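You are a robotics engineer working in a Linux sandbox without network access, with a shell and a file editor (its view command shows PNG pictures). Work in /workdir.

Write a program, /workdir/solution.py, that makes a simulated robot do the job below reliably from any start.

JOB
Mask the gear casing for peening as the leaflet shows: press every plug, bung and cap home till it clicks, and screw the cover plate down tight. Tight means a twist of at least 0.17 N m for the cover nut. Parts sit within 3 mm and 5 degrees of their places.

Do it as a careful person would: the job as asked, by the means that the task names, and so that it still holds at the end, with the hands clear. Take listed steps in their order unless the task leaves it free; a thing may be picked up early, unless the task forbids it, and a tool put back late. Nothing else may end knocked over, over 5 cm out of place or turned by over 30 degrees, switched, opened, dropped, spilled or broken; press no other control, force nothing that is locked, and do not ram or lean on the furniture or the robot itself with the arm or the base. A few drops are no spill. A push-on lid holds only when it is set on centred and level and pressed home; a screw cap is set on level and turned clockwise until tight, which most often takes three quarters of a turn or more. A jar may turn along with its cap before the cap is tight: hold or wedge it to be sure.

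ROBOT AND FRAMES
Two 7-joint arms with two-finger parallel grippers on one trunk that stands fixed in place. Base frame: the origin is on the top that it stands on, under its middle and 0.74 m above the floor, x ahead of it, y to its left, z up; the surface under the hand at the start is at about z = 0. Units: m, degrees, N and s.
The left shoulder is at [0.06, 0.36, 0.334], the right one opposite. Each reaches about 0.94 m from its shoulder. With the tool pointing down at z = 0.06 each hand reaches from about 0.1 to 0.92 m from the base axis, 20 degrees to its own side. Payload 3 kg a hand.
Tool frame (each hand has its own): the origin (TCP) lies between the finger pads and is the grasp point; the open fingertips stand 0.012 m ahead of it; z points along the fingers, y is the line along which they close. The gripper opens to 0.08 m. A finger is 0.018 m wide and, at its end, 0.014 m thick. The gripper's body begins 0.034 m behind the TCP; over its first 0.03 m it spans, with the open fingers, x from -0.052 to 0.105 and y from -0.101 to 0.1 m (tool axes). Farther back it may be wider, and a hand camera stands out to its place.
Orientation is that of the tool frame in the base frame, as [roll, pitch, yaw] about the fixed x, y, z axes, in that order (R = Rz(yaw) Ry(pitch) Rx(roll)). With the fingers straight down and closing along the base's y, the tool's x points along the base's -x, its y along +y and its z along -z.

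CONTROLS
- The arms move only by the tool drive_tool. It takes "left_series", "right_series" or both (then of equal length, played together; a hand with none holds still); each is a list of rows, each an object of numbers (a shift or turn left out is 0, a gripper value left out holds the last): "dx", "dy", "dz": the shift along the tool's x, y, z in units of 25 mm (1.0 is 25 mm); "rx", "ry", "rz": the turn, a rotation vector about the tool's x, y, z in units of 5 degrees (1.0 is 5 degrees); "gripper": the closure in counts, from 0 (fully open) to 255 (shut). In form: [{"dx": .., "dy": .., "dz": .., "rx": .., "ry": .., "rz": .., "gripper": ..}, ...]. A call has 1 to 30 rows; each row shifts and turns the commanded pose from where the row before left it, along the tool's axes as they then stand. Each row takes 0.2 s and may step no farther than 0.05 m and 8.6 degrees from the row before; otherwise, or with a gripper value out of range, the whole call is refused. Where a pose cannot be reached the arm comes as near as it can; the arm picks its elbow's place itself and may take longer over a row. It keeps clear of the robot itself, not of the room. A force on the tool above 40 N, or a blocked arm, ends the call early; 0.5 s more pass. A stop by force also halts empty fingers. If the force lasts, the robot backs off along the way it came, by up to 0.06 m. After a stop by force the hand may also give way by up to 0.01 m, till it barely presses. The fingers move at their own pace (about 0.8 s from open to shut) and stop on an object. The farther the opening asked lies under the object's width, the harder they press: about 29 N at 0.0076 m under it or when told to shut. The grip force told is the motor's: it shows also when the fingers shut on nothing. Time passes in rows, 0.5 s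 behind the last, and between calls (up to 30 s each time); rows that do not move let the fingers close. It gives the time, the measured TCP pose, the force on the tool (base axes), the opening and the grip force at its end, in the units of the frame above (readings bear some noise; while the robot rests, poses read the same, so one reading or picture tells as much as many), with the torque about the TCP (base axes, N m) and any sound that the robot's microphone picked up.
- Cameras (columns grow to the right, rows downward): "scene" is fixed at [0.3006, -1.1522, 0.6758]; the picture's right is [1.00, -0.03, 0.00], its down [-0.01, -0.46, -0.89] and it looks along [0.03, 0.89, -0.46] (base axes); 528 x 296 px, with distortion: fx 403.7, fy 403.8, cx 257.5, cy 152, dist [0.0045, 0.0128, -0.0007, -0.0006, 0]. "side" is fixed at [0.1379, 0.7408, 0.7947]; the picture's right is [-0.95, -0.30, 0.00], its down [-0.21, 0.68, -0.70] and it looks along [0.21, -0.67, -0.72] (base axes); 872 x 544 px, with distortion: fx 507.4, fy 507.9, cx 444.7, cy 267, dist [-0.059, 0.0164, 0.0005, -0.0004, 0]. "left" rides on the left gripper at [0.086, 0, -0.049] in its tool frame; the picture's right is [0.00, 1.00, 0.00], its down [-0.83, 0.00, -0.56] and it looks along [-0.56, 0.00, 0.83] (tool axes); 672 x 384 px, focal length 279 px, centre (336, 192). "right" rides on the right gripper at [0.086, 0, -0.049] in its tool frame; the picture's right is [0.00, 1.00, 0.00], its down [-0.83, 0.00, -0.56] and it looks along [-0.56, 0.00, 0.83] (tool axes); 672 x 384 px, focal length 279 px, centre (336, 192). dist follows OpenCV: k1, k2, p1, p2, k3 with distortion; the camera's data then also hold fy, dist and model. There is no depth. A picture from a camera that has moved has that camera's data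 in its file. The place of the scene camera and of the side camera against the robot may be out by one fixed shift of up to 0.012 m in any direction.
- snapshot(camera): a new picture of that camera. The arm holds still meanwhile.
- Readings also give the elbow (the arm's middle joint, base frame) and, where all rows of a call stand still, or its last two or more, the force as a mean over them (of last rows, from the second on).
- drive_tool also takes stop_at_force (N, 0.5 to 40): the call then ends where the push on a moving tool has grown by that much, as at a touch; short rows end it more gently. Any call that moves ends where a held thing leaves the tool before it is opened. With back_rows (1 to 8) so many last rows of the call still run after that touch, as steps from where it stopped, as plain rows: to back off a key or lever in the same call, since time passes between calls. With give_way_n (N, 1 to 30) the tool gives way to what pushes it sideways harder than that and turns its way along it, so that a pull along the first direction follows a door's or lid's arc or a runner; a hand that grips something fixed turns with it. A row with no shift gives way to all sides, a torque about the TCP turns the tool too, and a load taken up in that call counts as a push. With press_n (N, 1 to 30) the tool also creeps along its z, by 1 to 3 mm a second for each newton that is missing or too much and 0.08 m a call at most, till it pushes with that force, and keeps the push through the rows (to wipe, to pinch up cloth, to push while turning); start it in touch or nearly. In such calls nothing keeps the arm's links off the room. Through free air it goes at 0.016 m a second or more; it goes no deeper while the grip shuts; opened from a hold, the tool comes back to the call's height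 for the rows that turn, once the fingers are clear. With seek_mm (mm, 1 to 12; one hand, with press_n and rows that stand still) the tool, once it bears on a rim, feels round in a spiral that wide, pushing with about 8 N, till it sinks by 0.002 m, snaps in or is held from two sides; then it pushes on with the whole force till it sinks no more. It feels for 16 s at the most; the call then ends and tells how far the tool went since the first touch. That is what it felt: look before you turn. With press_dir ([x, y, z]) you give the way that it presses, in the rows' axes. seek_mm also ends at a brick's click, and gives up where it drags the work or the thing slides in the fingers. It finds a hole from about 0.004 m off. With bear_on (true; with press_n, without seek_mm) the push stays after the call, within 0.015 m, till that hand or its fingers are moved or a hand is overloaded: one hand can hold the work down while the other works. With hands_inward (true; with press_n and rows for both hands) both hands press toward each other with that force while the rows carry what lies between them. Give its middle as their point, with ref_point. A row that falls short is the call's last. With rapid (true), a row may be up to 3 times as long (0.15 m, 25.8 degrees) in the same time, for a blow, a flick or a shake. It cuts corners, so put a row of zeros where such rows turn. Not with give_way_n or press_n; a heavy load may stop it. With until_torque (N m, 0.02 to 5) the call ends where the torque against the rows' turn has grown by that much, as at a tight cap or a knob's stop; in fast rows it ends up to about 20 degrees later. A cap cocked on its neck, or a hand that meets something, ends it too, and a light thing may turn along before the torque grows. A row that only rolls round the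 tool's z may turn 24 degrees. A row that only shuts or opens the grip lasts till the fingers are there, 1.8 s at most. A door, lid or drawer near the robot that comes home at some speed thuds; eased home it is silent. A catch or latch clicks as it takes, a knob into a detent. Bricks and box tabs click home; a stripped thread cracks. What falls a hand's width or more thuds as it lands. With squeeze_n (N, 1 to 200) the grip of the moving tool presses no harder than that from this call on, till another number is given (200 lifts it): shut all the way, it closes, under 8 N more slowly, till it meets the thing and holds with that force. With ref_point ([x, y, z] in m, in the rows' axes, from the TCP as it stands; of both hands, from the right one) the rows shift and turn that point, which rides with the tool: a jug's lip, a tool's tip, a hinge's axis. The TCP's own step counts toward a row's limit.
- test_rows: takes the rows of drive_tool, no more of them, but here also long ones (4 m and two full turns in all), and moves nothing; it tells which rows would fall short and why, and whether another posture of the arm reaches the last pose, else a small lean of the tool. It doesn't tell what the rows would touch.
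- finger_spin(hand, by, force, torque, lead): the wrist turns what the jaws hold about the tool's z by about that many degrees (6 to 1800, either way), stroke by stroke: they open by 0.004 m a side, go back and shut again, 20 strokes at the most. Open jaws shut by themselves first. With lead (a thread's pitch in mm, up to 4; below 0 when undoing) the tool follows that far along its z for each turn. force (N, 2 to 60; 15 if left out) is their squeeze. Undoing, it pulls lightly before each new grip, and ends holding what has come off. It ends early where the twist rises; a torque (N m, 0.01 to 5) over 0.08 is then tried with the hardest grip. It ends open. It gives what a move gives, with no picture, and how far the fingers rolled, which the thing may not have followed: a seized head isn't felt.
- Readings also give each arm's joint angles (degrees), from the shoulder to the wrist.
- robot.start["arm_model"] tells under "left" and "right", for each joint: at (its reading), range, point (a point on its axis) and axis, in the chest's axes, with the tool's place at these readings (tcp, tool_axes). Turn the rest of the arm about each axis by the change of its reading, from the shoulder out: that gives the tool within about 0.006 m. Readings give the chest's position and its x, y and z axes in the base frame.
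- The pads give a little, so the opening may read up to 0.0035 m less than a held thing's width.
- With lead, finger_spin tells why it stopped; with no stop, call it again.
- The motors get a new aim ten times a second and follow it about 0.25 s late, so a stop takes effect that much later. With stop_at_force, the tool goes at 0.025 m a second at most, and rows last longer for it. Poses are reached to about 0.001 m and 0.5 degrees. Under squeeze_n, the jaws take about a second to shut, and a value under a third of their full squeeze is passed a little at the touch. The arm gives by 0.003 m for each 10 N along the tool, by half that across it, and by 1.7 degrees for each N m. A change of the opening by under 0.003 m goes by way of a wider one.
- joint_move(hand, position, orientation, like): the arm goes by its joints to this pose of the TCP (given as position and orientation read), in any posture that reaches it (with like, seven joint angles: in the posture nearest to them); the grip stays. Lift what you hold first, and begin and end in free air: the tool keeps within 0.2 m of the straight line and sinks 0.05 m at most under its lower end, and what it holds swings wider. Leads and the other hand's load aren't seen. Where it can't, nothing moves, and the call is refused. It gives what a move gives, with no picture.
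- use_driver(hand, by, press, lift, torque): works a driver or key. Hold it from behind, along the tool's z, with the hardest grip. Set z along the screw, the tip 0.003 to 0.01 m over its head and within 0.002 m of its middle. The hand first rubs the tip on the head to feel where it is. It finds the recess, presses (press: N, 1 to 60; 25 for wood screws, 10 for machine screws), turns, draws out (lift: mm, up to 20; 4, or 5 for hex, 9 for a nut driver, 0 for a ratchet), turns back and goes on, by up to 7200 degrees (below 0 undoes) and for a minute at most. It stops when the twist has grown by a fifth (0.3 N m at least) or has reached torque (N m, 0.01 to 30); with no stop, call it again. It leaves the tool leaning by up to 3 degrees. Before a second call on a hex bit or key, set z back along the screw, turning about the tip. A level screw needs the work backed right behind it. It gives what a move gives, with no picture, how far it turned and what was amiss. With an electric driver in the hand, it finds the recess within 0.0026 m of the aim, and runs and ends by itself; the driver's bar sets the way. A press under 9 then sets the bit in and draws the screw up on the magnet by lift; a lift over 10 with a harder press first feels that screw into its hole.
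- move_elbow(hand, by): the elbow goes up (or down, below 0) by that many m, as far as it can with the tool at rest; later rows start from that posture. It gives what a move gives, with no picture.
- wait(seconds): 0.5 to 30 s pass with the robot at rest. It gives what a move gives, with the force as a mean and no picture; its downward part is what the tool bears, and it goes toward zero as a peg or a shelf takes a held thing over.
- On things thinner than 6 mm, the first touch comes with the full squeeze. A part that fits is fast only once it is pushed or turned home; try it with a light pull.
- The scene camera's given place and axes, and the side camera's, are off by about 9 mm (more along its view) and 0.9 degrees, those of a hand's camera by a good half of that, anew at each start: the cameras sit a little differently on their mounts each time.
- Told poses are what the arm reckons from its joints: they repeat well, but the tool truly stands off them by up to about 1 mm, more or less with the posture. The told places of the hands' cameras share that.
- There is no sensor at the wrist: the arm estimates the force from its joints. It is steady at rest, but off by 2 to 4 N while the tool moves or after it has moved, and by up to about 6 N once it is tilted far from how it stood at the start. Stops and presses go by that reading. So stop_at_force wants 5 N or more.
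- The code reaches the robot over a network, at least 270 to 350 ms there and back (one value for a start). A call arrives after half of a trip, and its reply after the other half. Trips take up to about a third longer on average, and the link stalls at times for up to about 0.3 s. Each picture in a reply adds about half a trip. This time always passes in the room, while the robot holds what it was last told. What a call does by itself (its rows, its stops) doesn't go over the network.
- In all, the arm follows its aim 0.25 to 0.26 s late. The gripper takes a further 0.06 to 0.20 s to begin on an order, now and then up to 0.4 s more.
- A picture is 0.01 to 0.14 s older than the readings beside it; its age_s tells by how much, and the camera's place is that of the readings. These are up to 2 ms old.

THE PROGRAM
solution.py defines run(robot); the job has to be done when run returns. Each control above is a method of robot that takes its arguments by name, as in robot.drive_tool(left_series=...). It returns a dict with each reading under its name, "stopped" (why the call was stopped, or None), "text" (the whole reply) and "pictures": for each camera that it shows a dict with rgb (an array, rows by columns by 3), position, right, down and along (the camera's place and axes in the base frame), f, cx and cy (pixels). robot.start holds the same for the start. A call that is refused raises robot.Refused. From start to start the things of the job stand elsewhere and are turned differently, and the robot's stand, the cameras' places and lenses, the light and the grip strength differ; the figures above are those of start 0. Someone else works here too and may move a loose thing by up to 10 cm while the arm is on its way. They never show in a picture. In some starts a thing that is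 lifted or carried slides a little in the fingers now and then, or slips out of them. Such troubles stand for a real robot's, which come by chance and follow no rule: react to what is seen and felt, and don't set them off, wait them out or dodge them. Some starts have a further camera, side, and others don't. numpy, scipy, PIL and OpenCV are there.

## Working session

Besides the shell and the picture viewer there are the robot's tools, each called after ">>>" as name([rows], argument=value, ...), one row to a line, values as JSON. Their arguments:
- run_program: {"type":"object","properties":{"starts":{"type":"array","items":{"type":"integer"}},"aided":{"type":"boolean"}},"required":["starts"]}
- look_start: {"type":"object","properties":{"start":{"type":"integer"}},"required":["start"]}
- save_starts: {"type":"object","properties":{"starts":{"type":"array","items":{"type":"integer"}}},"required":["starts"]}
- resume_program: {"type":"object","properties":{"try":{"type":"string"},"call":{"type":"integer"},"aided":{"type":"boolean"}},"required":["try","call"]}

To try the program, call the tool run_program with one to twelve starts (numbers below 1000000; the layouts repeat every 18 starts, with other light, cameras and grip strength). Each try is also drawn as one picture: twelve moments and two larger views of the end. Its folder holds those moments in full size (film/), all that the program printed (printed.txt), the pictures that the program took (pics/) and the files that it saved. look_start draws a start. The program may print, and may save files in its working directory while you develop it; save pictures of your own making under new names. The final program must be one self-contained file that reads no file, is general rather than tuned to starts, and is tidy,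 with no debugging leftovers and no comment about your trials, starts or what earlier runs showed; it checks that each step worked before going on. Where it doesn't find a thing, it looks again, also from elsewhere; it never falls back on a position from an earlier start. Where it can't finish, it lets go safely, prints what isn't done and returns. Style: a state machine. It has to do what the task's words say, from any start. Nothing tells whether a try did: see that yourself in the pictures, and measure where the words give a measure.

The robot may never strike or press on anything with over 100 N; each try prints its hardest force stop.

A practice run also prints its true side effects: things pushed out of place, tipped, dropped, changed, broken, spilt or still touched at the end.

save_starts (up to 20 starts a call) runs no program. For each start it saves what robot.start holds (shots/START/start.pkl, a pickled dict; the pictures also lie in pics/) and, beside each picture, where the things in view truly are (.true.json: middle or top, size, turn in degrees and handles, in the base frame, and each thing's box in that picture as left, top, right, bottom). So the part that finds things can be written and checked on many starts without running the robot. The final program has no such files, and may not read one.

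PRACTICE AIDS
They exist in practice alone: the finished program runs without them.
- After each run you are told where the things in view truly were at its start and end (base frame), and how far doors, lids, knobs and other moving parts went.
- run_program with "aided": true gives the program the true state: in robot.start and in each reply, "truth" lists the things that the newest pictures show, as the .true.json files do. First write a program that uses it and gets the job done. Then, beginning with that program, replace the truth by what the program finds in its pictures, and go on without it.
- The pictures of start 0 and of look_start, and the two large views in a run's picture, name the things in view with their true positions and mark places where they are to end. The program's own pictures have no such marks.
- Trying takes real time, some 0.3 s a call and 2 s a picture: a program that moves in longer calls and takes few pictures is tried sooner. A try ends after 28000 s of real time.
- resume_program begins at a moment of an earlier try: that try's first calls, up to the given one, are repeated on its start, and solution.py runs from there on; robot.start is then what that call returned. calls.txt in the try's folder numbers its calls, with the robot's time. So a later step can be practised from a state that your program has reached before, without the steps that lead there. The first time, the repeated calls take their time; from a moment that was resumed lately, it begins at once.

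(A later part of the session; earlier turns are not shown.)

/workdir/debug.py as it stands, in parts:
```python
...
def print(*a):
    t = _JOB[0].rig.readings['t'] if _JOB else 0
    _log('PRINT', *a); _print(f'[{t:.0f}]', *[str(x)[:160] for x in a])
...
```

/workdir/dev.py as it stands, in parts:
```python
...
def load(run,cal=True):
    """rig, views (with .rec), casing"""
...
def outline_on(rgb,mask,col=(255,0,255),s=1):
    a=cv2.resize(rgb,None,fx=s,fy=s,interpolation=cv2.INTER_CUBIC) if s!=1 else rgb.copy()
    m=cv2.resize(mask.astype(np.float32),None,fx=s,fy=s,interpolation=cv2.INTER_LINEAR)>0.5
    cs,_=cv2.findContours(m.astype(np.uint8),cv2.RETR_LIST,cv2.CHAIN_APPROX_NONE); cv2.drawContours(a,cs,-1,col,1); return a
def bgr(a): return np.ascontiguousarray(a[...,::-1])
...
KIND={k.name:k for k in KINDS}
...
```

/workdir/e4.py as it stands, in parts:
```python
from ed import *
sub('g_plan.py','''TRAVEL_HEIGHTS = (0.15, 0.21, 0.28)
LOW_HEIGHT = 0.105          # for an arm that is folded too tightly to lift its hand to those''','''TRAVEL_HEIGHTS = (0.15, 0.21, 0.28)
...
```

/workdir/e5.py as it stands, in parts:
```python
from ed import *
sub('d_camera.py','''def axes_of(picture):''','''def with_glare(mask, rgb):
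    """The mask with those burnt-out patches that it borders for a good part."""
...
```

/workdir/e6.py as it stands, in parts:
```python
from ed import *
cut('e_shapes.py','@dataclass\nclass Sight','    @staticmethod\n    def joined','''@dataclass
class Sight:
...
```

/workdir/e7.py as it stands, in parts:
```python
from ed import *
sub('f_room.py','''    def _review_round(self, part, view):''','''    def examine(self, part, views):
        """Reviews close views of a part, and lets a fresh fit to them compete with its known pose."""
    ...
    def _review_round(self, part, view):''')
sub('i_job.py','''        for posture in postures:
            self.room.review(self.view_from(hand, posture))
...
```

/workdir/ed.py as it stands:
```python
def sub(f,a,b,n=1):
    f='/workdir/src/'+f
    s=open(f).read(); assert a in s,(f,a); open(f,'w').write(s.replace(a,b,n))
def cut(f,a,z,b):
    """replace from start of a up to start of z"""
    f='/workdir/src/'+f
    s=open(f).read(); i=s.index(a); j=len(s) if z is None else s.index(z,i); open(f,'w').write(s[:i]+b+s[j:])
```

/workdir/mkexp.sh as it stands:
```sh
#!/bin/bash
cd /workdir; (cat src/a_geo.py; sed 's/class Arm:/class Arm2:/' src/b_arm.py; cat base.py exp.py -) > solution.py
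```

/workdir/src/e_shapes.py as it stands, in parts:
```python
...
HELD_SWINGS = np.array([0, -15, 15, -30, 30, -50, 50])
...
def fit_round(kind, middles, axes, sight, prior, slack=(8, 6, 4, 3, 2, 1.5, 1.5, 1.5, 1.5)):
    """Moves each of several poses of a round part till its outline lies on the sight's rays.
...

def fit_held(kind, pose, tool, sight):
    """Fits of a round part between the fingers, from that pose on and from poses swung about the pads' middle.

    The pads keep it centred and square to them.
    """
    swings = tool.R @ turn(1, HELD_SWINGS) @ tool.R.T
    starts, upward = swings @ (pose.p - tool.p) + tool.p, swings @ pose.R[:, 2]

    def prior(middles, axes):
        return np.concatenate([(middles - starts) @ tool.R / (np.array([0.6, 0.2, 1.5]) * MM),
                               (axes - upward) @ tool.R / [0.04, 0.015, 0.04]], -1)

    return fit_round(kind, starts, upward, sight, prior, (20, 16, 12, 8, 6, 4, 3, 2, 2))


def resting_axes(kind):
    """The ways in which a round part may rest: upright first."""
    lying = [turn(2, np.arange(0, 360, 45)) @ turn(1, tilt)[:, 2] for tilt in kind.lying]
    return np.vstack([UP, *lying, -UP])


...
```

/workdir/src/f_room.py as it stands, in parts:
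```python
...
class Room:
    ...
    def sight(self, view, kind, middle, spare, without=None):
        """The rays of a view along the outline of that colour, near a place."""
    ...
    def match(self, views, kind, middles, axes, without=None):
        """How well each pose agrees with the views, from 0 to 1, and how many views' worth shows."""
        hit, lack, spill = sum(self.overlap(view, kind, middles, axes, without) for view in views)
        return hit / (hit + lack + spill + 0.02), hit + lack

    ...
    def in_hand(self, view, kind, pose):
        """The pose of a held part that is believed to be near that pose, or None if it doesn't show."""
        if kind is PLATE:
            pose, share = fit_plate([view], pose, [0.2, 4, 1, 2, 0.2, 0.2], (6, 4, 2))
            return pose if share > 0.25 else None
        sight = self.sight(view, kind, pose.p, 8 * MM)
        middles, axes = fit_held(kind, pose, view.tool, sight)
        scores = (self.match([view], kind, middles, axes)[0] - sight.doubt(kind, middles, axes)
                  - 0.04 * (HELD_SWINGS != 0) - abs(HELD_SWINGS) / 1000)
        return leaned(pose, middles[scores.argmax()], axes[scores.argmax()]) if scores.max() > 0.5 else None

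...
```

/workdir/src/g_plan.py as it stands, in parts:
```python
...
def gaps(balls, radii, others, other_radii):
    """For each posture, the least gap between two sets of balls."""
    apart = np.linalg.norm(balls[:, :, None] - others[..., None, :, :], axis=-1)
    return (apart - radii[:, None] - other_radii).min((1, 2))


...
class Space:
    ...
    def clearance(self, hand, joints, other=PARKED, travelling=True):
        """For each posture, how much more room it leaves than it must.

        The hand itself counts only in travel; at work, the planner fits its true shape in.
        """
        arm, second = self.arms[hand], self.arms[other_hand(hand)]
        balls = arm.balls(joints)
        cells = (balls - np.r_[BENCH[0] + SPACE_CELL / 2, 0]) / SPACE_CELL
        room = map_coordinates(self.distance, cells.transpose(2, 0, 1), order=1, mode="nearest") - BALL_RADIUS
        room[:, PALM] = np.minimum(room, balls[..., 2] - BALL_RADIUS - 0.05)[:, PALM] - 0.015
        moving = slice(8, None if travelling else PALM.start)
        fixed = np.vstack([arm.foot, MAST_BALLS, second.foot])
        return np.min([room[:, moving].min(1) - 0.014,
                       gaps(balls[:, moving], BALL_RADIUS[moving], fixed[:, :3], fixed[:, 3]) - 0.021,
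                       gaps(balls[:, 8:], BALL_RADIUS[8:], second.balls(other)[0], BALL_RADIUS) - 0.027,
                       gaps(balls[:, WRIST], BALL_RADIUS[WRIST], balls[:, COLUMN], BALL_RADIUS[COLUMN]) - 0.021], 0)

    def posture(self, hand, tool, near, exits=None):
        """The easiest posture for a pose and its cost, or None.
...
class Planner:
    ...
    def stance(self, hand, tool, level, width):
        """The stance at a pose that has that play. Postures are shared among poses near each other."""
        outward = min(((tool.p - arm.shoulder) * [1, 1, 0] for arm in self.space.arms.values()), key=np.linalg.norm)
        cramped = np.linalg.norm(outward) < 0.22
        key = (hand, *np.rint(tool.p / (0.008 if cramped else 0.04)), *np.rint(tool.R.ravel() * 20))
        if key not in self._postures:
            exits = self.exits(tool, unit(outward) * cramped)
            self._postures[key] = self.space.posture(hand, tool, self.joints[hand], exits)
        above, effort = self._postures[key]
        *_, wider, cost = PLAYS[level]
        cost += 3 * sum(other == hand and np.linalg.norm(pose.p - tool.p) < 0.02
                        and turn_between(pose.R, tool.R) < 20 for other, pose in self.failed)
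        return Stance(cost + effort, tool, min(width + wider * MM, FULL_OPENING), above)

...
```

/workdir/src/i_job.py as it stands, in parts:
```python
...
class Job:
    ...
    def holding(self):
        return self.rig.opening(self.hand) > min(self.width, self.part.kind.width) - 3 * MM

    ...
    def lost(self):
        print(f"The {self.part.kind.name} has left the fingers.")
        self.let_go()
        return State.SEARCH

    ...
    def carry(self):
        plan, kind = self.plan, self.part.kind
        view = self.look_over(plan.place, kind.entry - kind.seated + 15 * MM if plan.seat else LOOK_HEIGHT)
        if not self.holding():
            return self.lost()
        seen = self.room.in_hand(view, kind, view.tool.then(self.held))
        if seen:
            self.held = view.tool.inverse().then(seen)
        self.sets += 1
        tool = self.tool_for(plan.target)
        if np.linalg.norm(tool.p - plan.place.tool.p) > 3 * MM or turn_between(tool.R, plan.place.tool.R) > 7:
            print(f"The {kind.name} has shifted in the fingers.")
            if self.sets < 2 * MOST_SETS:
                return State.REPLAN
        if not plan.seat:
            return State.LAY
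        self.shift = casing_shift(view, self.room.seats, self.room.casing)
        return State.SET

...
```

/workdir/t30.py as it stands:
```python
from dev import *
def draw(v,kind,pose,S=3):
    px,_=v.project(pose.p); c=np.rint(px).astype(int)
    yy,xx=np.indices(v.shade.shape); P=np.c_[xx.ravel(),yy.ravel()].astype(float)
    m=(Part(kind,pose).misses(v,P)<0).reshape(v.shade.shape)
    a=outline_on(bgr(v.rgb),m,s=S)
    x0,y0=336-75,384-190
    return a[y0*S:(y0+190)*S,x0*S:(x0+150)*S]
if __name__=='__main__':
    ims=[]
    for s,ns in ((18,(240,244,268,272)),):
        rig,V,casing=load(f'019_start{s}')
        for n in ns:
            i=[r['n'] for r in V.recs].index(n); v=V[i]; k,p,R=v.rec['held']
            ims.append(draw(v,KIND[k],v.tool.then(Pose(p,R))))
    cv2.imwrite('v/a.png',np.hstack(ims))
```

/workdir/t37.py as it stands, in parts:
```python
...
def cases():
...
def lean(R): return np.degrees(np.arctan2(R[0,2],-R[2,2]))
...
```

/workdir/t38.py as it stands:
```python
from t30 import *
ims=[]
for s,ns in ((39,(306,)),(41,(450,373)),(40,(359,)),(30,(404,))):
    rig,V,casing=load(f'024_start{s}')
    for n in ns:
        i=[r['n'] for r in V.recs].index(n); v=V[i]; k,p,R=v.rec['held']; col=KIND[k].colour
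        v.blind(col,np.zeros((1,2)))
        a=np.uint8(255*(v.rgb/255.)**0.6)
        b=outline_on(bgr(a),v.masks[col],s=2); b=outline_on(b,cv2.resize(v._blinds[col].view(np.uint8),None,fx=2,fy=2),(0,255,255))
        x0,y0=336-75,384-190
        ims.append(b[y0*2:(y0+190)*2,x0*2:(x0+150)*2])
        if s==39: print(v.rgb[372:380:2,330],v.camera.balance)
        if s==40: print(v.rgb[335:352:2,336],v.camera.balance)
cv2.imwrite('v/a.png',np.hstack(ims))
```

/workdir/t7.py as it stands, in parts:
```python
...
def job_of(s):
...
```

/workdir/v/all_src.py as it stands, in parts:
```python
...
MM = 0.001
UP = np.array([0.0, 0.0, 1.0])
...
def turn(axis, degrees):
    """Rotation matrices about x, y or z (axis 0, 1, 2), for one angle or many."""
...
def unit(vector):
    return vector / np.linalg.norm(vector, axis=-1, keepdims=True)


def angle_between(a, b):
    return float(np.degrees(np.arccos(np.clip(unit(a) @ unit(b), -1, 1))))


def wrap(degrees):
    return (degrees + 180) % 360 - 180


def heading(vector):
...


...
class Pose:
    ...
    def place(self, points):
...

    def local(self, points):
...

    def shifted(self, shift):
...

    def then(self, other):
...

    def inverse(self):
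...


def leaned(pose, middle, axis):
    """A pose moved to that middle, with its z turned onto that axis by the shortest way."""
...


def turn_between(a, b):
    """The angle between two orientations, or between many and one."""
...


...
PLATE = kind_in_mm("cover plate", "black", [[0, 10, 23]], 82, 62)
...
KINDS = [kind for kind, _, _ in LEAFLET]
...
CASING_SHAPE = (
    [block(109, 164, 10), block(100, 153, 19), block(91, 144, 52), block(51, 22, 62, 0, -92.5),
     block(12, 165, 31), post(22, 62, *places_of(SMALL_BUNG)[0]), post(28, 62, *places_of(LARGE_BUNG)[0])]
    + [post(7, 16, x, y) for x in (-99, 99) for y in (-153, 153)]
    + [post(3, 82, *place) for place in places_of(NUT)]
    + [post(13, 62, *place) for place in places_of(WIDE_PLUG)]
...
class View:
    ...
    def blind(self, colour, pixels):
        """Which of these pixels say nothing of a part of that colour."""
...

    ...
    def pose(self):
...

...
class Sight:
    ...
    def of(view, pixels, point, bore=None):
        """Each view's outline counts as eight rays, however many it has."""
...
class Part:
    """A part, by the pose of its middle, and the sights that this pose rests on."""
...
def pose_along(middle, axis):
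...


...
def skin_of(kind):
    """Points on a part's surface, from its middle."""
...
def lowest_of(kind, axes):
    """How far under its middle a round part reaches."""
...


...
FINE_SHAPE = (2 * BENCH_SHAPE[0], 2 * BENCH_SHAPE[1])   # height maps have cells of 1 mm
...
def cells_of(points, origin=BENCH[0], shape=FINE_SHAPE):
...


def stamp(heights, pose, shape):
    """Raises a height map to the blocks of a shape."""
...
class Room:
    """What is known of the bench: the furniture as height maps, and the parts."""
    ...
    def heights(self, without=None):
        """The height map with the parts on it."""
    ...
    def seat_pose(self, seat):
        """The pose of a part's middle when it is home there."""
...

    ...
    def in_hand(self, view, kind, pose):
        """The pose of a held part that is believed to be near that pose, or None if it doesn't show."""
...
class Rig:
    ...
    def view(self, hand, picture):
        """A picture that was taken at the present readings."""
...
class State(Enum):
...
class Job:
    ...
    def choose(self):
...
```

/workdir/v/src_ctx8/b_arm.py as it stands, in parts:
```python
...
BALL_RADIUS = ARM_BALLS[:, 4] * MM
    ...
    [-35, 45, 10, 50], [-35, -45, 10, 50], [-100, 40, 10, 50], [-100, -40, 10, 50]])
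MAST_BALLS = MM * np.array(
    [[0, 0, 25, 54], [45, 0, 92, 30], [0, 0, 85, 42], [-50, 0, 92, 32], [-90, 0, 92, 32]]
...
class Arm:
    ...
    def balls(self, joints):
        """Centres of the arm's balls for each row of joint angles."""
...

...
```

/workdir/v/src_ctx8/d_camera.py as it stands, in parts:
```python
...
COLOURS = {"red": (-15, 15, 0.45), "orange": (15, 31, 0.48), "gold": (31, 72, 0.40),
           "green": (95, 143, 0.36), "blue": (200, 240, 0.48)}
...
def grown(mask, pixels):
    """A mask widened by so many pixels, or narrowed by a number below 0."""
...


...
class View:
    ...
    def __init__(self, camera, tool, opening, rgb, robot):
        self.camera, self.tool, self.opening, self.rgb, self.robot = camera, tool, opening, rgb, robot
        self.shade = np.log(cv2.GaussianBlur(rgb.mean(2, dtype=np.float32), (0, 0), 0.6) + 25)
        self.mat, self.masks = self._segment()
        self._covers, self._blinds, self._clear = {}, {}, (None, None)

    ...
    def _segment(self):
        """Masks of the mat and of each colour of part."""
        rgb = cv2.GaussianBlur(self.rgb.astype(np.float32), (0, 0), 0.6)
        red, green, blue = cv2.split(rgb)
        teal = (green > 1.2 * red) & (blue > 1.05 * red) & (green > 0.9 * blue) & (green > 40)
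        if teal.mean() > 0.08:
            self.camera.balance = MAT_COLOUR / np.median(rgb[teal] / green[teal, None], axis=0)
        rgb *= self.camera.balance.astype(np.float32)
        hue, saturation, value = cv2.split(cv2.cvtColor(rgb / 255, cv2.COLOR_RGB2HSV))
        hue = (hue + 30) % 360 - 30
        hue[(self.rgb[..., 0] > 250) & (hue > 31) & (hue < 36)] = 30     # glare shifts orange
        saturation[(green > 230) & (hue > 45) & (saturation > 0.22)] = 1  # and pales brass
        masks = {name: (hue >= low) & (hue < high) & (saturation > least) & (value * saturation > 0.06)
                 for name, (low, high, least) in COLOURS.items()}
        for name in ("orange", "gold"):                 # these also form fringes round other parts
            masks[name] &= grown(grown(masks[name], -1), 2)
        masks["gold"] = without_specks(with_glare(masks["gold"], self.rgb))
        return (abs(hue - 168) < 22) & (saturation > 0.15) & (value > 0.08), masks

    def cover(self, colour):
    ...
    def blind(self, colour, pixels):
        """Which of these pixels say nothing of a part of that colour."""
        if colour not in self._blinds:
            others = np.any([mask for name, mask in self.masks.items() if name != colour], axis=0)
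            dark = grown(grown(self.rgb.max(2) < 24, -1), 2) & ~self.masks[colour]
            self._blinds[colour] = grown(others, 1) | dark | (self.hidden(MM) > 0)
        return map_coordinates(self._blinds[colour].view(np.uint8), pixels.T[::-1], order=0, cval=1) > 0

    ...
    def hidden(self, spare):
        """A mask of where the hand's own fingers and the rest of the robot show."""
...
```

View /workdir/v/a.png

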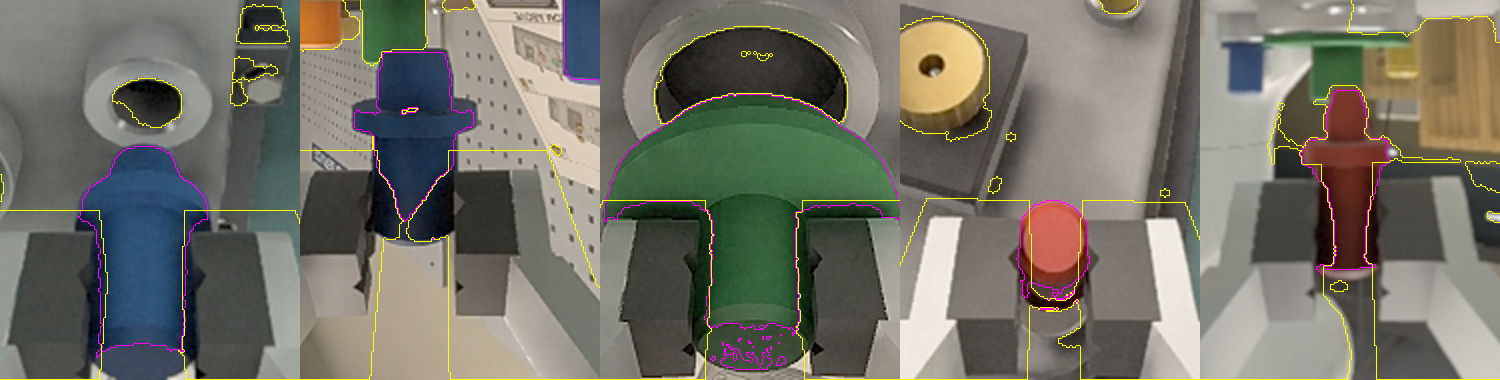

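```bash
cd /workdir && cp -r src v/src_ctx9 && cat > t39.py <<'P'
from t37 import *
def one(s):
    cv2.setNumThreads(1)
    rig,V,casing=load(f'024_start{s}'); room=Room(); room.casing=casing; room.ground=np.zeros(FINE_SHAPE,np.float32); stamp(room.ground,casing,CASING_SHAPE); room.floor=room.ground
    out=[];last=-9
    for s_,i,r,tool,x in cases():
        if s_!=s or r['part']=='cover plate': continue
        first=V.recs[i-1]['state']!='carry'
        if not first: continue
        v=V[i]; kind=KIND[r['part']]; b=Pose(*r['before']); row=[]
        tp=tool.local(x['centre'])
        true=Pose(b.p*[0,1,0]+tp*[1,0,1],b.R)
        tests=[b,b.shifted(b.R[:,2]*4*MM),Pose(np.zeros(3),turn(1,20)).then(b),Pose(np.zeros(3),turn(1,-20)).then(b)]
        for t in tests:
            f=room.in_hand(v,kind,v.tool.then(t)); h=v.tool.inverse().then(f) if f else t
            e=true.local(h.p)*1000; lat=(h.p-true.p)@np.cross([0,1,0],b.R[:,2])*1000
            row.append([lat,e[2],wrap(lean(h.R)-lean(b.R)),f is None])
        out.append((s,r['n'],r['part'],lean(b.R),np.array(row),[(b.p-true.p)@np.cross([0,1,0],b.R[:,2])*1000,true.local(b.p)[2]*1000]))
        V[i]=None
    return out
if __name__=='__main__':
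    from multiprocessing import Pool
    R=sum(Pool(2).map(one,range(30,42)),[])
    A=np.array([r[4] for r in R]); B=np.array([r[5] for r in R])
    print(len(R),'prior rms',np.sqrt((B**2).mean(0)),'mean',B.mean(0))
    for j,name in enumerate(['asis','slid','rot+','rot-']):
        a=A[:,j]; bad=(abs(a[:,0])>2)|(abs(a[:,1])>2.5)|(abs(a[:,2])>6)
        print(name,'mean',a[~bad,:3].mean(0),'rms',np.sqrt((a[~bad,:3]**2).mean(0)),'bad',bad.sum(),'none',a[:,3].sum(),Counter(r[2] for r,x in zip(R,bad) if x).most_common())
        if j==0:
            for r,x in zip(R,bad):
                if x: print('   ',r[:3],round(r[3]),r[4][0],np.round(r[5],1))
P
time OMP_NUM_THREADS=1 python3 t39.py
```

```text
181 prior rms [0.59 0.89] mean [ 0.04 -0.25]
asis mean [ 0.12 -0.6   0.12] rms [0.61 0.82 1.08] bad 9 none 2.0 [('stud cap', 3), ('wide plug', 3), ('small plug', 2), ('large bung', 1)]
    (30, 338, 'stud cap') -80 [ 3.18  2.7  -0.69  0.  ] [1.8 3. ]
    (30, 362, 'stud cap') -56 [ 2.16 -0.08  0.    1.  ] [ 2.2 -0.1]
    (30, 404, 'small plug') -49 [ 2.66 -1.22 -0.22  0.  ] [ 1.4 -0.2]
    (31, 379, 'stud cap') 63 [ 0.17  2.59 -3.26  0.  ] [-0.3  2.7]
    (34, 297, 'wide plug') 0 [ 1.52 -2.55  0.59  0.  ] [ 1.2 -2.4]
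    (39, 306, 'wide plug') 0 [ 3.18 -6.66 14.19  0.  ] [ 0.1 -1.4]
    (39, 438, 'wide plug') -56 [-1.56  0.15  8.13  0.  ] [-0.4 -0.9]
    (40, 359, 'small plug') 70 [-2.17 -0.71 -7.3   0.  ] [-0.1  0. ]
    (41, 373, 'large bung') 0 [-0.01 -3.02 -0.14  0.  ] [-0.1 -0.4]
slid mean [-0.05 -0.16  0.52] rms [0.8  0.96 1.71] bad 48 none 2.0 [('small plug', 22), ('stud cap', 14), ('wide plug', 11), ('cover nut', 1)]
rot+ mean [-0.38 -0.12 -0.92] rms [1.06 1.03 2.49] bad 123 none 2.0 [('stud cap', 42), ('small plug', 32), ('wide plug', 20), ('large bung', 12), ('small bung', 11), ('cover nut', 6)]
rot- mean [ 0.75 -1.    2.82] rms [1.04 1.36 3.45] bad 159 none 2.0 [('small plug', 64), ('stud cap', 35), ('wide plug', 28), ('small bung', 11), ('large bung', 11), ('cover nut', 10)]
real	0m9.633s
user	0m17.453s
sys	0m0.332s
```

```bash
cd /workdir && python3 - <<'P'
from ed import *
sub('d_camera.py','''        self.mat, self.masks = self._segment()''','''        self.mat, self.masks, self._pale = self._segment()''')
sub('d_camera.py','''        """Masks of the mat and of each colour of part."""''','''        """Masks of the mat, of each colour of part, and of where that colour is too pale to be sure of."""''')
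sub('d_camera.py','''        masks = {name: (hue >= low) & (hue < high) & (saturation > least) & (value * saturation > 0.06)
                 for name, (low, high, least) in COLOURS.items()}
''','''        masks, pale = ({name: (hue >= low) & (hue < high) & (saturation > least * share) & (value * saturation > chroma)
                        for name, (low, high, least) in COLOURS.items()} for share, chroma in ((1, 0.06), (0.55, 0.03)))
''')
sub('d_camera.py','''(value > 0.08), masks
''','''(value > 0.08), masks, pale
''')
sub('d_camera.py','''            dark = grown(grown(self.rgb.max(2) < 24, -1), 2) & ~self.masks[colour]
            self._blinds[colour] = grown(others, 1) | dark | (self.hidden(MM) > 0)
''','''            unsure = ((self.rgb.max(2) < 24) | self._pale[colour]) & ~self.masks[colour]
            self._blinds[colour] = grown(others, 1) | grown(grown(unsure, -1), 3) | (self.hidden(MM) > 0)
''')
P
time OMP_NUM_THREADS=1 python3 t39.py; python3 t38.py >/dev/null
```

```text
181 prior rms [0.59 0.89] mean [ 0.04 -0.25]
asis mean [ 0.15 -0.6   0.16] rms [0.62 0.81 1.11] bad 5 none 2.0 [('stud cap', 3), ('wide plug', 2)]
    (30, 338, 'stud cap') -80 [ 3.18  2.7  -0.69  0.  ] [1.8 3. ]
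    (30, 362, 'stud cap') -56 [ 2.16 -0.08  0.    1.  ] [ 2.2 -0.1]
    (31, 379, 'stud cap') 63 [ 0.34  2.6  -2.09  0.  ] [-0.3  2.7]
    (34, 297, 'wide plug') 0 [ 1.52 -2.55  0.59  0.  ] [ 1.2 -2.4]
    (37, 390, 'wide plug') -56 [ 8.04  3.34 29.09  0.  ] [ 0.2 -0.3]
slid mean [-0.06 -0.17  0.54] rms [0.78 0.93 1.65] bad 48 none 2.0 [('small plug', 23), ('stud cap', 13), ('wide plug', 11), ('cover nut', 1)]
rot+ mean [-0.4  -0.11 -1.04] rms [1.03 0.94 2.53] bad 119 none 2.0 [('stud cap', 41), ('small plug', 31), ('wide plug', 18), ('large bung', 12), ('small bung', 10), ('cover nut', 7)]
rot- mean [ 0.66 -0.82  2.84] rms [0.9  1.25 3.48] bad 158 none 2.0 [('small plug', 64), ('stud cap', 35), ('wide plug', 26), ('large bung', 12), ('small bung', 11), ('cover nut', 10)]
real	0m9.566s
user	0m17.588s
sys	0m0.217s
```

View /workdir/v/a.png

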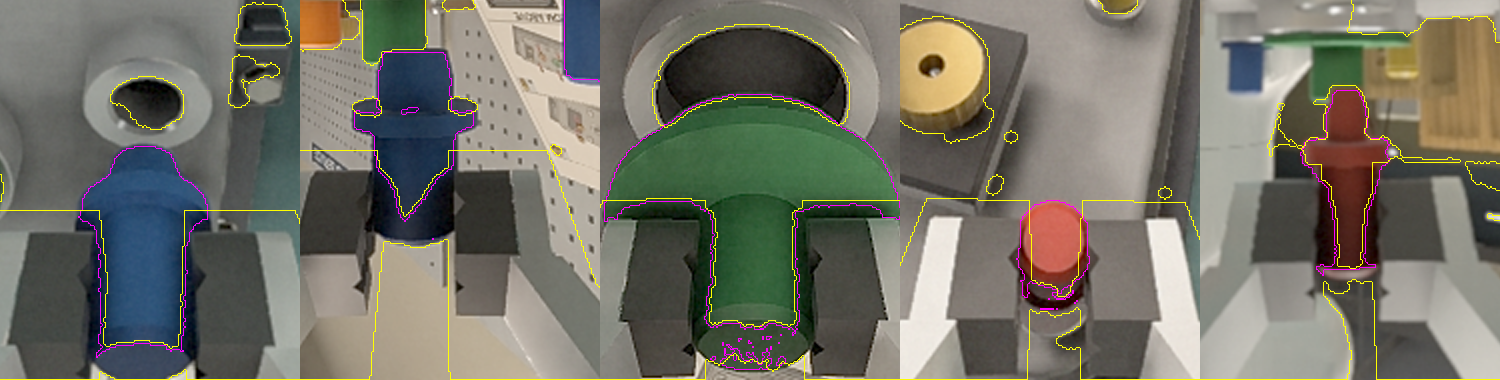

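```bash
cd /workdir && python3 - <<'P'
from ed import *
cut('e_shapes.py','def fit_held(','def resting_axes','''def fit_held(kind, pose, tool, sight):
    """Fits of a round part between the fingers, from that pose on and from poses swung about the pads' middle.

    The pads keep it centred and square to them; what slides in them does so mostly downward.
    """
    swings = tool.R @ turn(1, HELD_SWINGS) @ tool.R.T
    starts, upward = swings @ (pose.p - tool.p) + tool.p, swings @ pose.R[:, 2]
    closing = tool.R[:, 1]
    sideways = unit(np.cross(closing, UP))
    ways = np.column_stack([sideways, closing, np.cross(sideways, closing)])

    def prior(middles, axes):
        return np.concatenate([(middles - starts) @ ways / (np.array([0.4, 0.2, 2.5]) * MM),
                               (axes - upward) @ ways / 0.015], -1)

    return fit_round(kind, starts, upward, sight, prior, (20, 16, 12, 8, 6, 4, 3, 2, 2))


''')
sub('f_room.py','- 0.04 * (HELD_SWINGS != 0)','- 0.12 * (HELD_SWINGS != 0)')
sub('../t39.py',"if j==0:","if j<2:")
P
time OMP_NUM_THREADS=1 python3 t39.py
```

```text
181 prior rms [0.59 0.89] mean [ 0.04 -0.25]
asis mean [ 0.1  -0.69  0.01] rms [0.57 0.96 0.26] bad 4 none 2.0 [('stud cap', 2), ('small plug', 1), ('wide plug', 1)]
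    (30, 338, 'stud cap') -80 [ 3.49  2.97 -0.06  0.  ] [1.8 3. ]
    (30, 362, 'stud cap') -56 [ 2.16 -0.08  0.    1.  ] [ 2.2 -0.1]
    (32, 431, 'small plug') 0 [ 0.93 -5.63 -0.04  0.  ] [1.1 1.4]
    (37, 390, 'wide plug') -56 [ 0.26 -2.88 -0.04  0.  ] [ 0.2 -0.3]
slid mean [ 0.06 -0.57  0.02] rms [0.57 0.91 0.28] bad 18 none 2.0 [('stud cap', 7), ('small plug', 7), ('wide plug', 4)]
    (30, 338, 'stud cap') -80 [ 3.49  2.97 -0.06  0.  ] [1.8 3. ]
    (30, 362, 'stud cap') -56 [ 2.16 -0.08  0.    1.  ] [ 2.2 -0.1]
    (30, 380, 'stud cap') 56 [-0.38  1.23  0.11  0.  ] [-0.2 -1.1]
    (32, 361, 'stud cap') 0 [ 0.55 -0.41  0.2   0.  ] [0.3 0.7]
    (32, 377, 'stud cap') 49 [-0.73  0.48 -0.09  0.  ] [-0.6  0.4]
    (32, 447, 'small plug') 0 [ 0.33 -0.51 -0.17  0.  ] [0.3 0.2]
    (32, 500, 'small plug') -86 [-0.12 -0.57 -0.24  0.  ] [ 0.3 -0.7]
    (33, 325, 'stud cap') 73 [-0.66  0.76 -0.78  0.  ] [-1.   0.9]
    (34, 314, 'wide plug') 132 [-0.51  0.14 -0.18  0.  ] [-0.6  0.1]
    (34, 335, 'wide plug') -63 [-0.57 -0.83  0.03  0.  ] [-0.6 -0. ]
    (34, 416, 'stud cap') 91 [-0.85  0.1  -0.52  0.  ] [0.6 0.3]
    (34, 472, 'small plug') 0 [-0.46  0.01  0.25  0.  ] [-0.6  0.2]
    (35, 436, 'small plug') -93 [ 0.46 -0.74  0.62  0.  ] [ 0.8 -0.6]
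    (37, 373, 'wide plug') -89 [ 1.66  0.04 -0.02  0.  ] [1.9 0.2]
    (37, 561, 'small plug') -71 [ 0.93 -0.07  0.24  0.  ] [ 0.2 -0. ]
    (38, 343, 'wide plug') -89 [0.11 0.08 0.49 0.  ] [-0.   0.1]
    (38, 457, 'small plug') -49 [0.08 0.21 0.   1.  ] [0.1 0.2]
    (40, 416, 'small plug') 0 [-0.2  -0.99  0.06  0.  ] [-0.3 -0.6]
rot+ mean [-0.8  -0.95 -4.  ] rms [0.91 1.2  4.21] bad 178 none 2.0 [('small plug', 68), ('stud cap', 48), ('wide plug', 28), ('small bung', 12), ('large bung', 12), ('cover nut', 10)]
rot- mean [ 0.28 -0.83  2.16] rms [0.96 1.34 2.97] bad 166 none 2.0 [('small plug', 58), ('stud cap', 45), ('wide plug', 28), ('small bung', 12), ('large bung', 12), ('cover nut', 11)]
real	0m10.391s
user	0m19.110s
sys	0m0.268s
```

```bash
cd /workdir && cat > t38.py <<'P'
from t30 import *
ims=[]
for s,ns in ((32,(431,361,447)),(37,(390,)),(30,(362,))):
    rig,V,casing=load(f'024_start{s}')
    for n in ns:
        i=[r['n'] for r in V.recs].index(n); v=V[i]; k,p,R=v.rec['held']; col=KIND[k].colour
        v.blind(col,np.zeros((1,2)))
        a=np.uint8(255*(v.rgb/255.)**0.6)
        b=outline_on(bgr(a),v.masks[col],s=2); b=outline_on(b,cv2.resize(v._blinds[col].view(np.uint8),None,fx=2,fy=2),(0,255,255))
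        x0,y0=336-75,384-190
        ims.append(np.vstack([b[y0*2:(y0+190)*2,x0*2:(x0+150)*2],draw(v,KIND[k],v.tool.then(Pose(*v.rec['before'])),2)]))
cv2.imwrite('v/a.png',np.hstack(ims))
P
python3 t38.py
```

```text
(no output)
```

View /workdir/v/a.png

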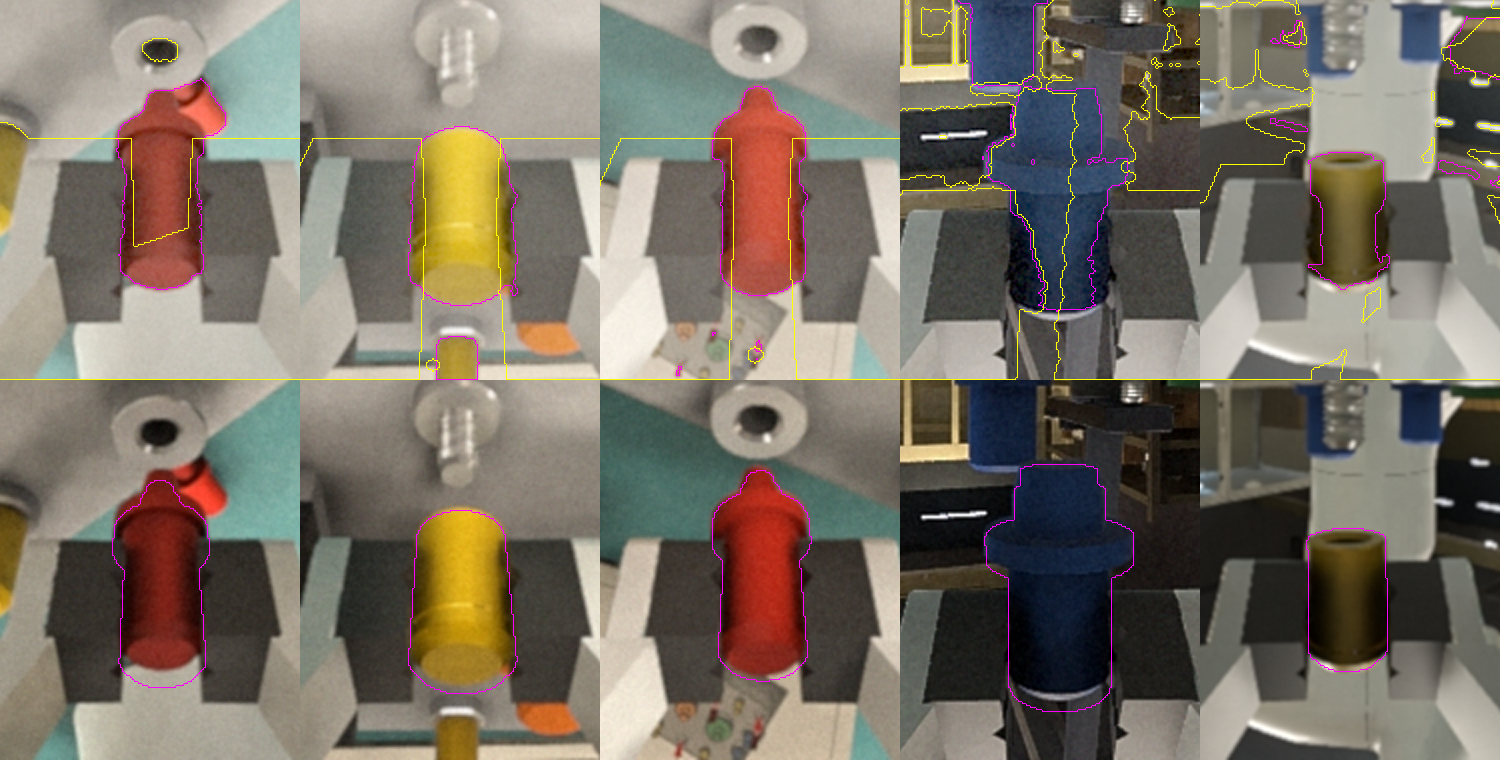

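```bash
cd /workdir && python3 - <<'P'
from ed import *
sub('i_job.py','''        if not self.holding():
            return self.lost()
        seen = self.room.in_hand(''','''        if not self.holding():
            return self.lost()
        view.robot = []                # all of it lies behind the part and its seat
        seen = self.room.in_hand(''')
sub('../t39.py',"v=V[i];","v=V[i]; v.robot=[];")
sub('../t39.py',"r[4][0],np","r[4][j],np")
P
time OMP_NUM_THREADS=1 python3 t39.py
```

```text
181 prior rms [0.59 0.89] mean [ 0.04 -0.25]
asis mean [ 0.1  -0.69  0.01] rms [0.57 0.97 0.27] bad 3 none 0.0 [('stud cap', 2), ('wide plug', 1)]
    (30, 338, 'stud cap') -80 [ 3.49  2.97 -0.06  0.  ] [1.8 3. ]
    (30, 362, 'stud cap') -56 [2.19 0.46 0.01 0.  ] [ 2.2 -0.1]
    (37, 390, 'wide plug') -56 [ 0.34 -2.77 -0.02  0.  ] [ 0.2 -0.3]
slid mean [ 0.06 -0.56  0.03] rms [0.57 0.89 0.28] bad 18 none 0.0 [('stud cap', 7), ('small plug', 6), ('wide plug', 5)]
    (30, 338, 'stud cap') -80 [6.71 6.22 0.38 0.  ] [1.8 3. ]
    (30, 362, 'stud cap') -56 [ 2.2   0.48 -0.01  0.  ] [ 2.2 -0.1]
    (30, 380, 'stud cap') 56 [-0.28  2.73  0.06  0.  ] [-0.2 -1.1]
    (32, 361, 'stud cap') 0 [-9.41  5.29 29.62  0.  ] [0.3 0.7]
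    (32, 377, 'stud cap') 49 [-1.02  2.63 -0.3   0.  ] [-0.6  0.4]
    (32, 447, 'small plug') 0 [-4.46  4.7  -0.25  0.  ] [0.3 0.2]
    (32, 500, 'small plug') -86 [2.86 3.39 0.56 0.  ] [ 0.3 -0.7]
    (33, 325, 'stud cap') 73 [ 0.51  4.64 -3.28  0.  ] [-1.   0.9]
    (34, 314, 'wide plug') 132 [ 6.51  2.49 -0.07  0.  ] [-0.6  0.1]
    (34, 335, 'wide plug') -63 [-0.61  2.54  0.04  0.  ] [-0.6 -0. ]
    (34, 416, 'stud cap') 91 [ 1.86  3.9  -4.22  0.  ] [0.6 0.3]
    (34, 472, 'small plug') 0 [-2.27  2.31 14.6   0.  ] [-0.6  0.2]
    (35, 436, 'small plug') -93 [2.94 3.37 1.49 0.  ] [ 0.8 -0.6]
    (37, 373, 'wide plug') -89 [4.73 4.26 0.1  0.  ] [1.9 0.2]
    (37, 390, 'wide plug') -56 [ 0.39 -2.53 -0.09  0.  ] [ 0.2 -0.3]
    (37, 561, 'small plug') -71 [6.44 4.31 0.37 0.  ] [ 0.2 -0. ]
    (38, 343, 'wide plug') -89 [2.94 4.34 0.84 0.  ] [-0.   0.1]
    (40, 416, 'small plug') 0 [-10.53   7.28  29.62   0.  ] [-0.3 -0.6]
rot+ mean [-0.81 -0.94 -3.98] rms [0.92 1.2  4.18] bad 178 none 0.0 [('small plug', 68), ('stud cap', 48), ('wide plug', 28), ('small bung', 12), ('large bung', 12), ('cover nut', 10)]
rot- mean [ 0.28 -0.83  2.16] rms [0.96 1.34 2.97] bad 166 none 0.0 [('small plug', 58), ('stud cap', 45), ('wide plug', 28), ('small bung', 12), ('large bung', 12), ('cover nut', 11)]
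real	0m9.929s
user	0m18.279s
sys	0m0.220s
```

```bash
cd /workdir && python3 - <<'P'
from ed import *
cut('e_shapes.py','def fit_held(','def resting_axes','''def slips_of(pose, tool):
    """The middles and axes to which a part may have slipped between the pads, and how unlikely each is."""
    down, aside, swing = np.array(list(product(np.arange(-3, 12, 0.5), range(-4, 5, 2), HELD_SWINGS))).T
    sideways = unit(np.cross(tool.R[:, 1], UP))
    slides = (np.outer(aside, sideways) + np.outer(down, np.cross(tool.R[:, 1], sideways))) * MM
    swings = tool.R @ turn(1, swing) @ tool.R.T
    return (swings @ (pose.p - tool.p) + tool.p + slides, swings @ pose.R[:, 2],
            0.01 * abs(down) + 0.04 * abs(aside) + 0.1 * (swing != 0) + 0.001 * abs(swing))


''')
cut('f_room.py','''        sight = self.sight(view, kind, pose.p, 8 * MM)
        middles, axes = fit_held''','''        return leaned(pose, middles[scores''','''        middles, axes, odds = slips_of(pose, view.tool)
        scores = self.match([view], kind, middles, axes)[0] - odds
''')
P
grep -n "def in_hand" -A12 src/f_room.py; time OMP_NUM_THREADS=1 python3 t39.py
```

```text
349:    def in_hand(self, view, kind, pose):
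350-        """The pose of a held part that is believed to be near that pose, or None if it doesn't show."""
351-        if kind is PLATE:
352-            pose, share = fit_plate([view], pose, [0.2, 4, 1, 2, 0.2, 0.2], (6, 4, 2))
353-            return pose if share > 0.25 else None
354-        middles, axes, odds = slips_of(pose, view.tool)
355-        scores = self.match([view], kind, middles, axes)[0] - odds
356-        return leaned(pose, middles[scores.argmax()], axes[scores.argmax()]) if scores.max() > 0.5 else None
357-
358-    # -- the plate
359-
360-    def detect_plate(self, views):
361-        """Adds the plate, if these views show it lying on the bench or on the casing."""
181 prior rms [0.59 0.89] mean [ 0.04 -0.25]
asis mean [ 0.02 -0.54  0.  ] rms [0.55 0.86 0.  ] bad 5 none 0.0 [('stud cap', 2), ('small plug', 2), ('wide plug', 1)]
    (30, 338, 'stud cap') -80 [3.76 2.98 0.   0.  ] [1.8 3. ]
    (30, 362, 'stud cap') -56 [2.16 0.42 0.   0.  ] [ 2.2 -0.1]
    (32, 520, 'small plug') 70 [-0.68 -5.63  0.    0.  ] [-0.7 -0.6]
    (34, 538, 'small plug') 42 [ 0.08 -3.27  0.    0.  ] [ 0.1 -0.3]
    (40, 233, 'wide plug') 35 [ 0.9  -2.54  0.    0.  ] [ 0.9 -1. ]
slid mean [ 0.02 -0.47  0.  ] rms [0.55 0.91 0.  ] bad 14 none 0.0 [('small plug', 6), ('stud cap', 5), ('wide plug', 3)]
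    (30, 338, 'stud cap') -80 [7.26 6.97 0.   0.  ] [1.8 3. ]
    (30, 362, 'stud cap') -56 [2.15 0.42 0.   0.  ] [ 2.2 -0.1]
    (32, 377, 'stud cap') 49 [-0.62  2.92  0.    0.  ] [-0.6  0.4]
    (32, 465, 'small plug') 56 [0.03 3.51 0.   0.  ] [ 0.  -0.5]
    (32, 500, 'small plug') -86 [2.32 3.53 0.   0.  ] [ 0.3 -0.7]
    (32, 520, 'small plug') 70 [-0.67 -3.13  0.    0.  ] [-0.7 -0.6]
    (33, 325, 'stud cap') 73 [1.02 4.91 0.   0.  ] [-1.   0.9]
    (34, 416, 'stud cap') 91 [ 1.07  4.26 -0.    0.  ] [0.6 0.3]
    (35, 436, 'small plug') -93 [3.24 3.64 0.   0.  ] [ 0.8 -0.6]
    (37, 373, 'wide plug') -89 [4.89 4.78 0.   0.  ] [1.9 0.2]
    (37, 561, 'small plug') -71 [4.66 4.45 0.   0.  ] [ 0.2 -0. ]
    (38, 343, 'wide plug') -89 [2.92 4.68 0.   0.  ] [-0.   0.1]
    (40, 255, 'wide plug') 49 [ 0.88 -2.63  0.    0.  ] [ 0.9 -0.6]
    (40, 449, 'small plug') 49 [ 0.43 -2.58  0.    0.  ] [ 0.4 -0.6]
rot+ mean [-0.93 -0.16 -5.  ] rms [1.08 0.9  5.  ] bad 147 none 0.0 [('small plug', 53), ('stud cap', 44), ('wide plug', 25), ('small bung', 12), ('large bung', 11), ('cover nut', 2)]
rot- mean [ 0.97 -1.22  5.  ] rms [1.05 1.38 5.  ] bad 153 none 0.0 [('small plug', 51), ('stud cap', 43), ('wide plug', 24), ('small bung', 12), ('large bung', 12), ('cover nut', 11)]
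real	0m59.620s
user	1m40.120s
sys	0m12.329s
```

```bash
cd /workdir && python3 - <<'P'
from ed import *
sub('g_plan.py','''        fixed = np.vstack([arm.foot, MAST_BALLS, second.foot])
        return np.min([room[:, moving].min(1) - 0.014,
                       gaps(balls[:, moving], BALL_RADIUS[moving], fixed[:, :3], fixed[:, 3]) - 0.021,
''','''        fixed = np.vstack([arm.foot, MAST_BALLS, second.foot])
        for each in (arm, second):
            beside = np.linalg.norm(balls[..., :2] - each.shoulder[:2], axis=-1) - FOOT_RADIUS
            room = np.minimum(room, np.hypot(np.maximum(beside, 0), np.maximum(balls[..., 2] - FOOT_TOP, 0)) - BALL_RADIUS)
        return np.min([room[:, moving].min(1) - 0.014,
                       gaps(balls[:, moving], BALL_RADIUS[moving], fixed[:, :3], fixed[:, 3]) - 0.021,
''')
sub('b_arm.py','''MAST_BALLS =''','''FOOT_RADIUS, FOOT_TOP = 92 * MM, 158 * MM       # of the cylinder round a foot
MAST_BALLS =''')
sub('g_plan.py','''        cost += 3 * sum(other == hand and np.linalg.norm(pose.p - tool.p) < 0.02
                        and turn_between(pose.R, tool.R) < 20 for other, pose in self.failed)
''','''        cost += 3 * sum(other == hand and np.linalg.norm(pose.p - tool.p) < 0.02
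                        and turn_between(pose.R, tool.R) < 20 for other, pose in self.failed) ** 2
''')
P
cat > t40.py <<'P'
from t7 import *
def one(job):
    s,name,tilt,seed=job
    cv2.setNumThreads(1)
    J=job_of(s); r=J.room; kind=KIND[name]; rng=np.random.default_rng(seed)
    part=[p for p in r.loose if p.kind is kind][0]; r.loose.remove(part)
    order=KINDS.index(kind)
    for seat in r.seats:
        if KINDS.index(seat.kind)<order:
            r.fitted.append(Part(seat.kind,r.seat_pose(seat))); seat.filled=seat.done=True
    r.loose=[p for p in r.loose if KINDS.index(p.kind)>order]
    axis=turn(2,rng.uniform(0,360))@turn(1,tilt)[:,2]; H=r.heights()
    while True:
        xy=part.pose.p[:2]+rng.normal(0,0.04,2); fl=r.floor[cells_of(np.r_[xy,0])]
        pose=pose_along([*xy,fl+lowest_of(kind,axis)],axis); sk=pose.place(skin_of(kind))
        if fl<0.02 and (H[cells_of(sk)]<=sk[:,2]+1e-4).all() and not r.barred[cells_of(sk)].any() and min(np.hypot(xy[0]-.06,abs(xy[1])-.36)-.13,np.hypot(*xy)-.1)>0 and xy[0]>.12: break
    r.loose.append(Part(kind,pose,[0,0],True)); out=f'{s} {name} t{tilt} {np.round(pose.p*1000)}:'; T=time.time(); ok=False
    for step in range(7):
        J.searches=99; J.turns_left={k:(30 if k is kind else 0) for k in KINDS}
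        st=J.choose()
        if st is not State.APPROACH: break
        pl=J.plan;p=pl.part
        out+=f" [{p.kind.name if p.kind is not kind else ''}{pl.hand[0]} c{pl.cost:.1f} {'SEAT' if pl.seat else 't%.0f'%angle_between(pl.target.R[:,2],UP)}]"
        if pl.seat: ok=True;break
        r.loose.remove(p); a=pl.target.R[:,2]; t=angle_between(a,UP)
        rest=min((0,180)+p.kind.lying,key=lambda x:abs(x-t)); a=turn(2,heading(a))@turn(1,rest)[:,2]
        r.loose.append(Part(p.kind,pose_along([*pl.target.p[:2],lowest_of(p.kind,a)],a) if p.kind is not PLATE else pl.target,[0,0],True))
    return ('ok   ' if ok else 'FAIL ')+out+' %.0fs'%(time.time()-T)
if __name__=='__main__':
    from multiprocessing import Pool
    N=int(sys.argv[1]); rng=np.random.default_rng(int(sys.argv[2]))
    jobs=[(int(rng.integers(18)),k.name,t,int(rng.integers(1e6))) for k in KINDS[1:] for t in k.lying+(180,) for _ in range(N) if len(sys.argv)<4 or t==int(sys.argv[3])]
    for o in Pool(2).imap(one,jobs): print(o,flush=True)
P
time OMP_NUM_THREADS=1 timeout 570 python3 t40.py 1 0
```

```text
ok   15 cover nut t90 [ 407. -182.   16.]: [r c5.9 SEAT] 1s
ok   9 cover nut t26 [136.  63.   9.]: [r c4.6 SEAT] 1s
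FAIL 5 cover nut t180 [482.  44.   7.]: [stud capl c2.6 t0] 40s
ok   1 small bung t57 [ 588. -262.   20.]: [r c3.7 SEAT] 1s
ok   3 small bung t120 [ 322. -182.   20.]: [l c2.2 t57] [l c3.4 SEAT] 19s
FAIL 11 small bung t180 [ 605. -328.   16.]: 28s
ok   9 large bung t57 [ 342. -300.   25.]: [l c4.0 SEAT] 2s
ok   17 large bung t132 [ 312. -298.   21.]: [r c4.4 t57] [r c2.6 SEAT] 18s
FAIL 11 large bung t180 [ 502. -187.   16.]: 16s
ok   10 wide plug t101 [507.  74.  11.]: [r c12.1 t101] [r c7.3 SEAT] 18s
ok   4 wide plug t65 [169. 439.  13.]: [l c7.9 t0] [l c3.5 SEAT] 29s
ok   12 wide plug t180 [155.  35.  16.]: [r c10.8 t101] [r c8.7 SEAT] 14s
ok   7 stud cap t90 [ 141. -140.    8.]: [l c12.8 SEAT] 1s
FAIL 9 stud cap t180 [ 578. -138.   11.]: 16s
ok   13 small plug t96 [512. 234.   8.]: [l c10.8 t96] [l c6.2 SEAT] 22s
ok   15 small plug t62 [204. 144.  10.]: [r c5.0 SEAT] 2s
FAIL 1 small plug t180 [490. 214.  16.]: 16s
real	2m9.041s
user	4m4.579s
sys	0m0.584s
```

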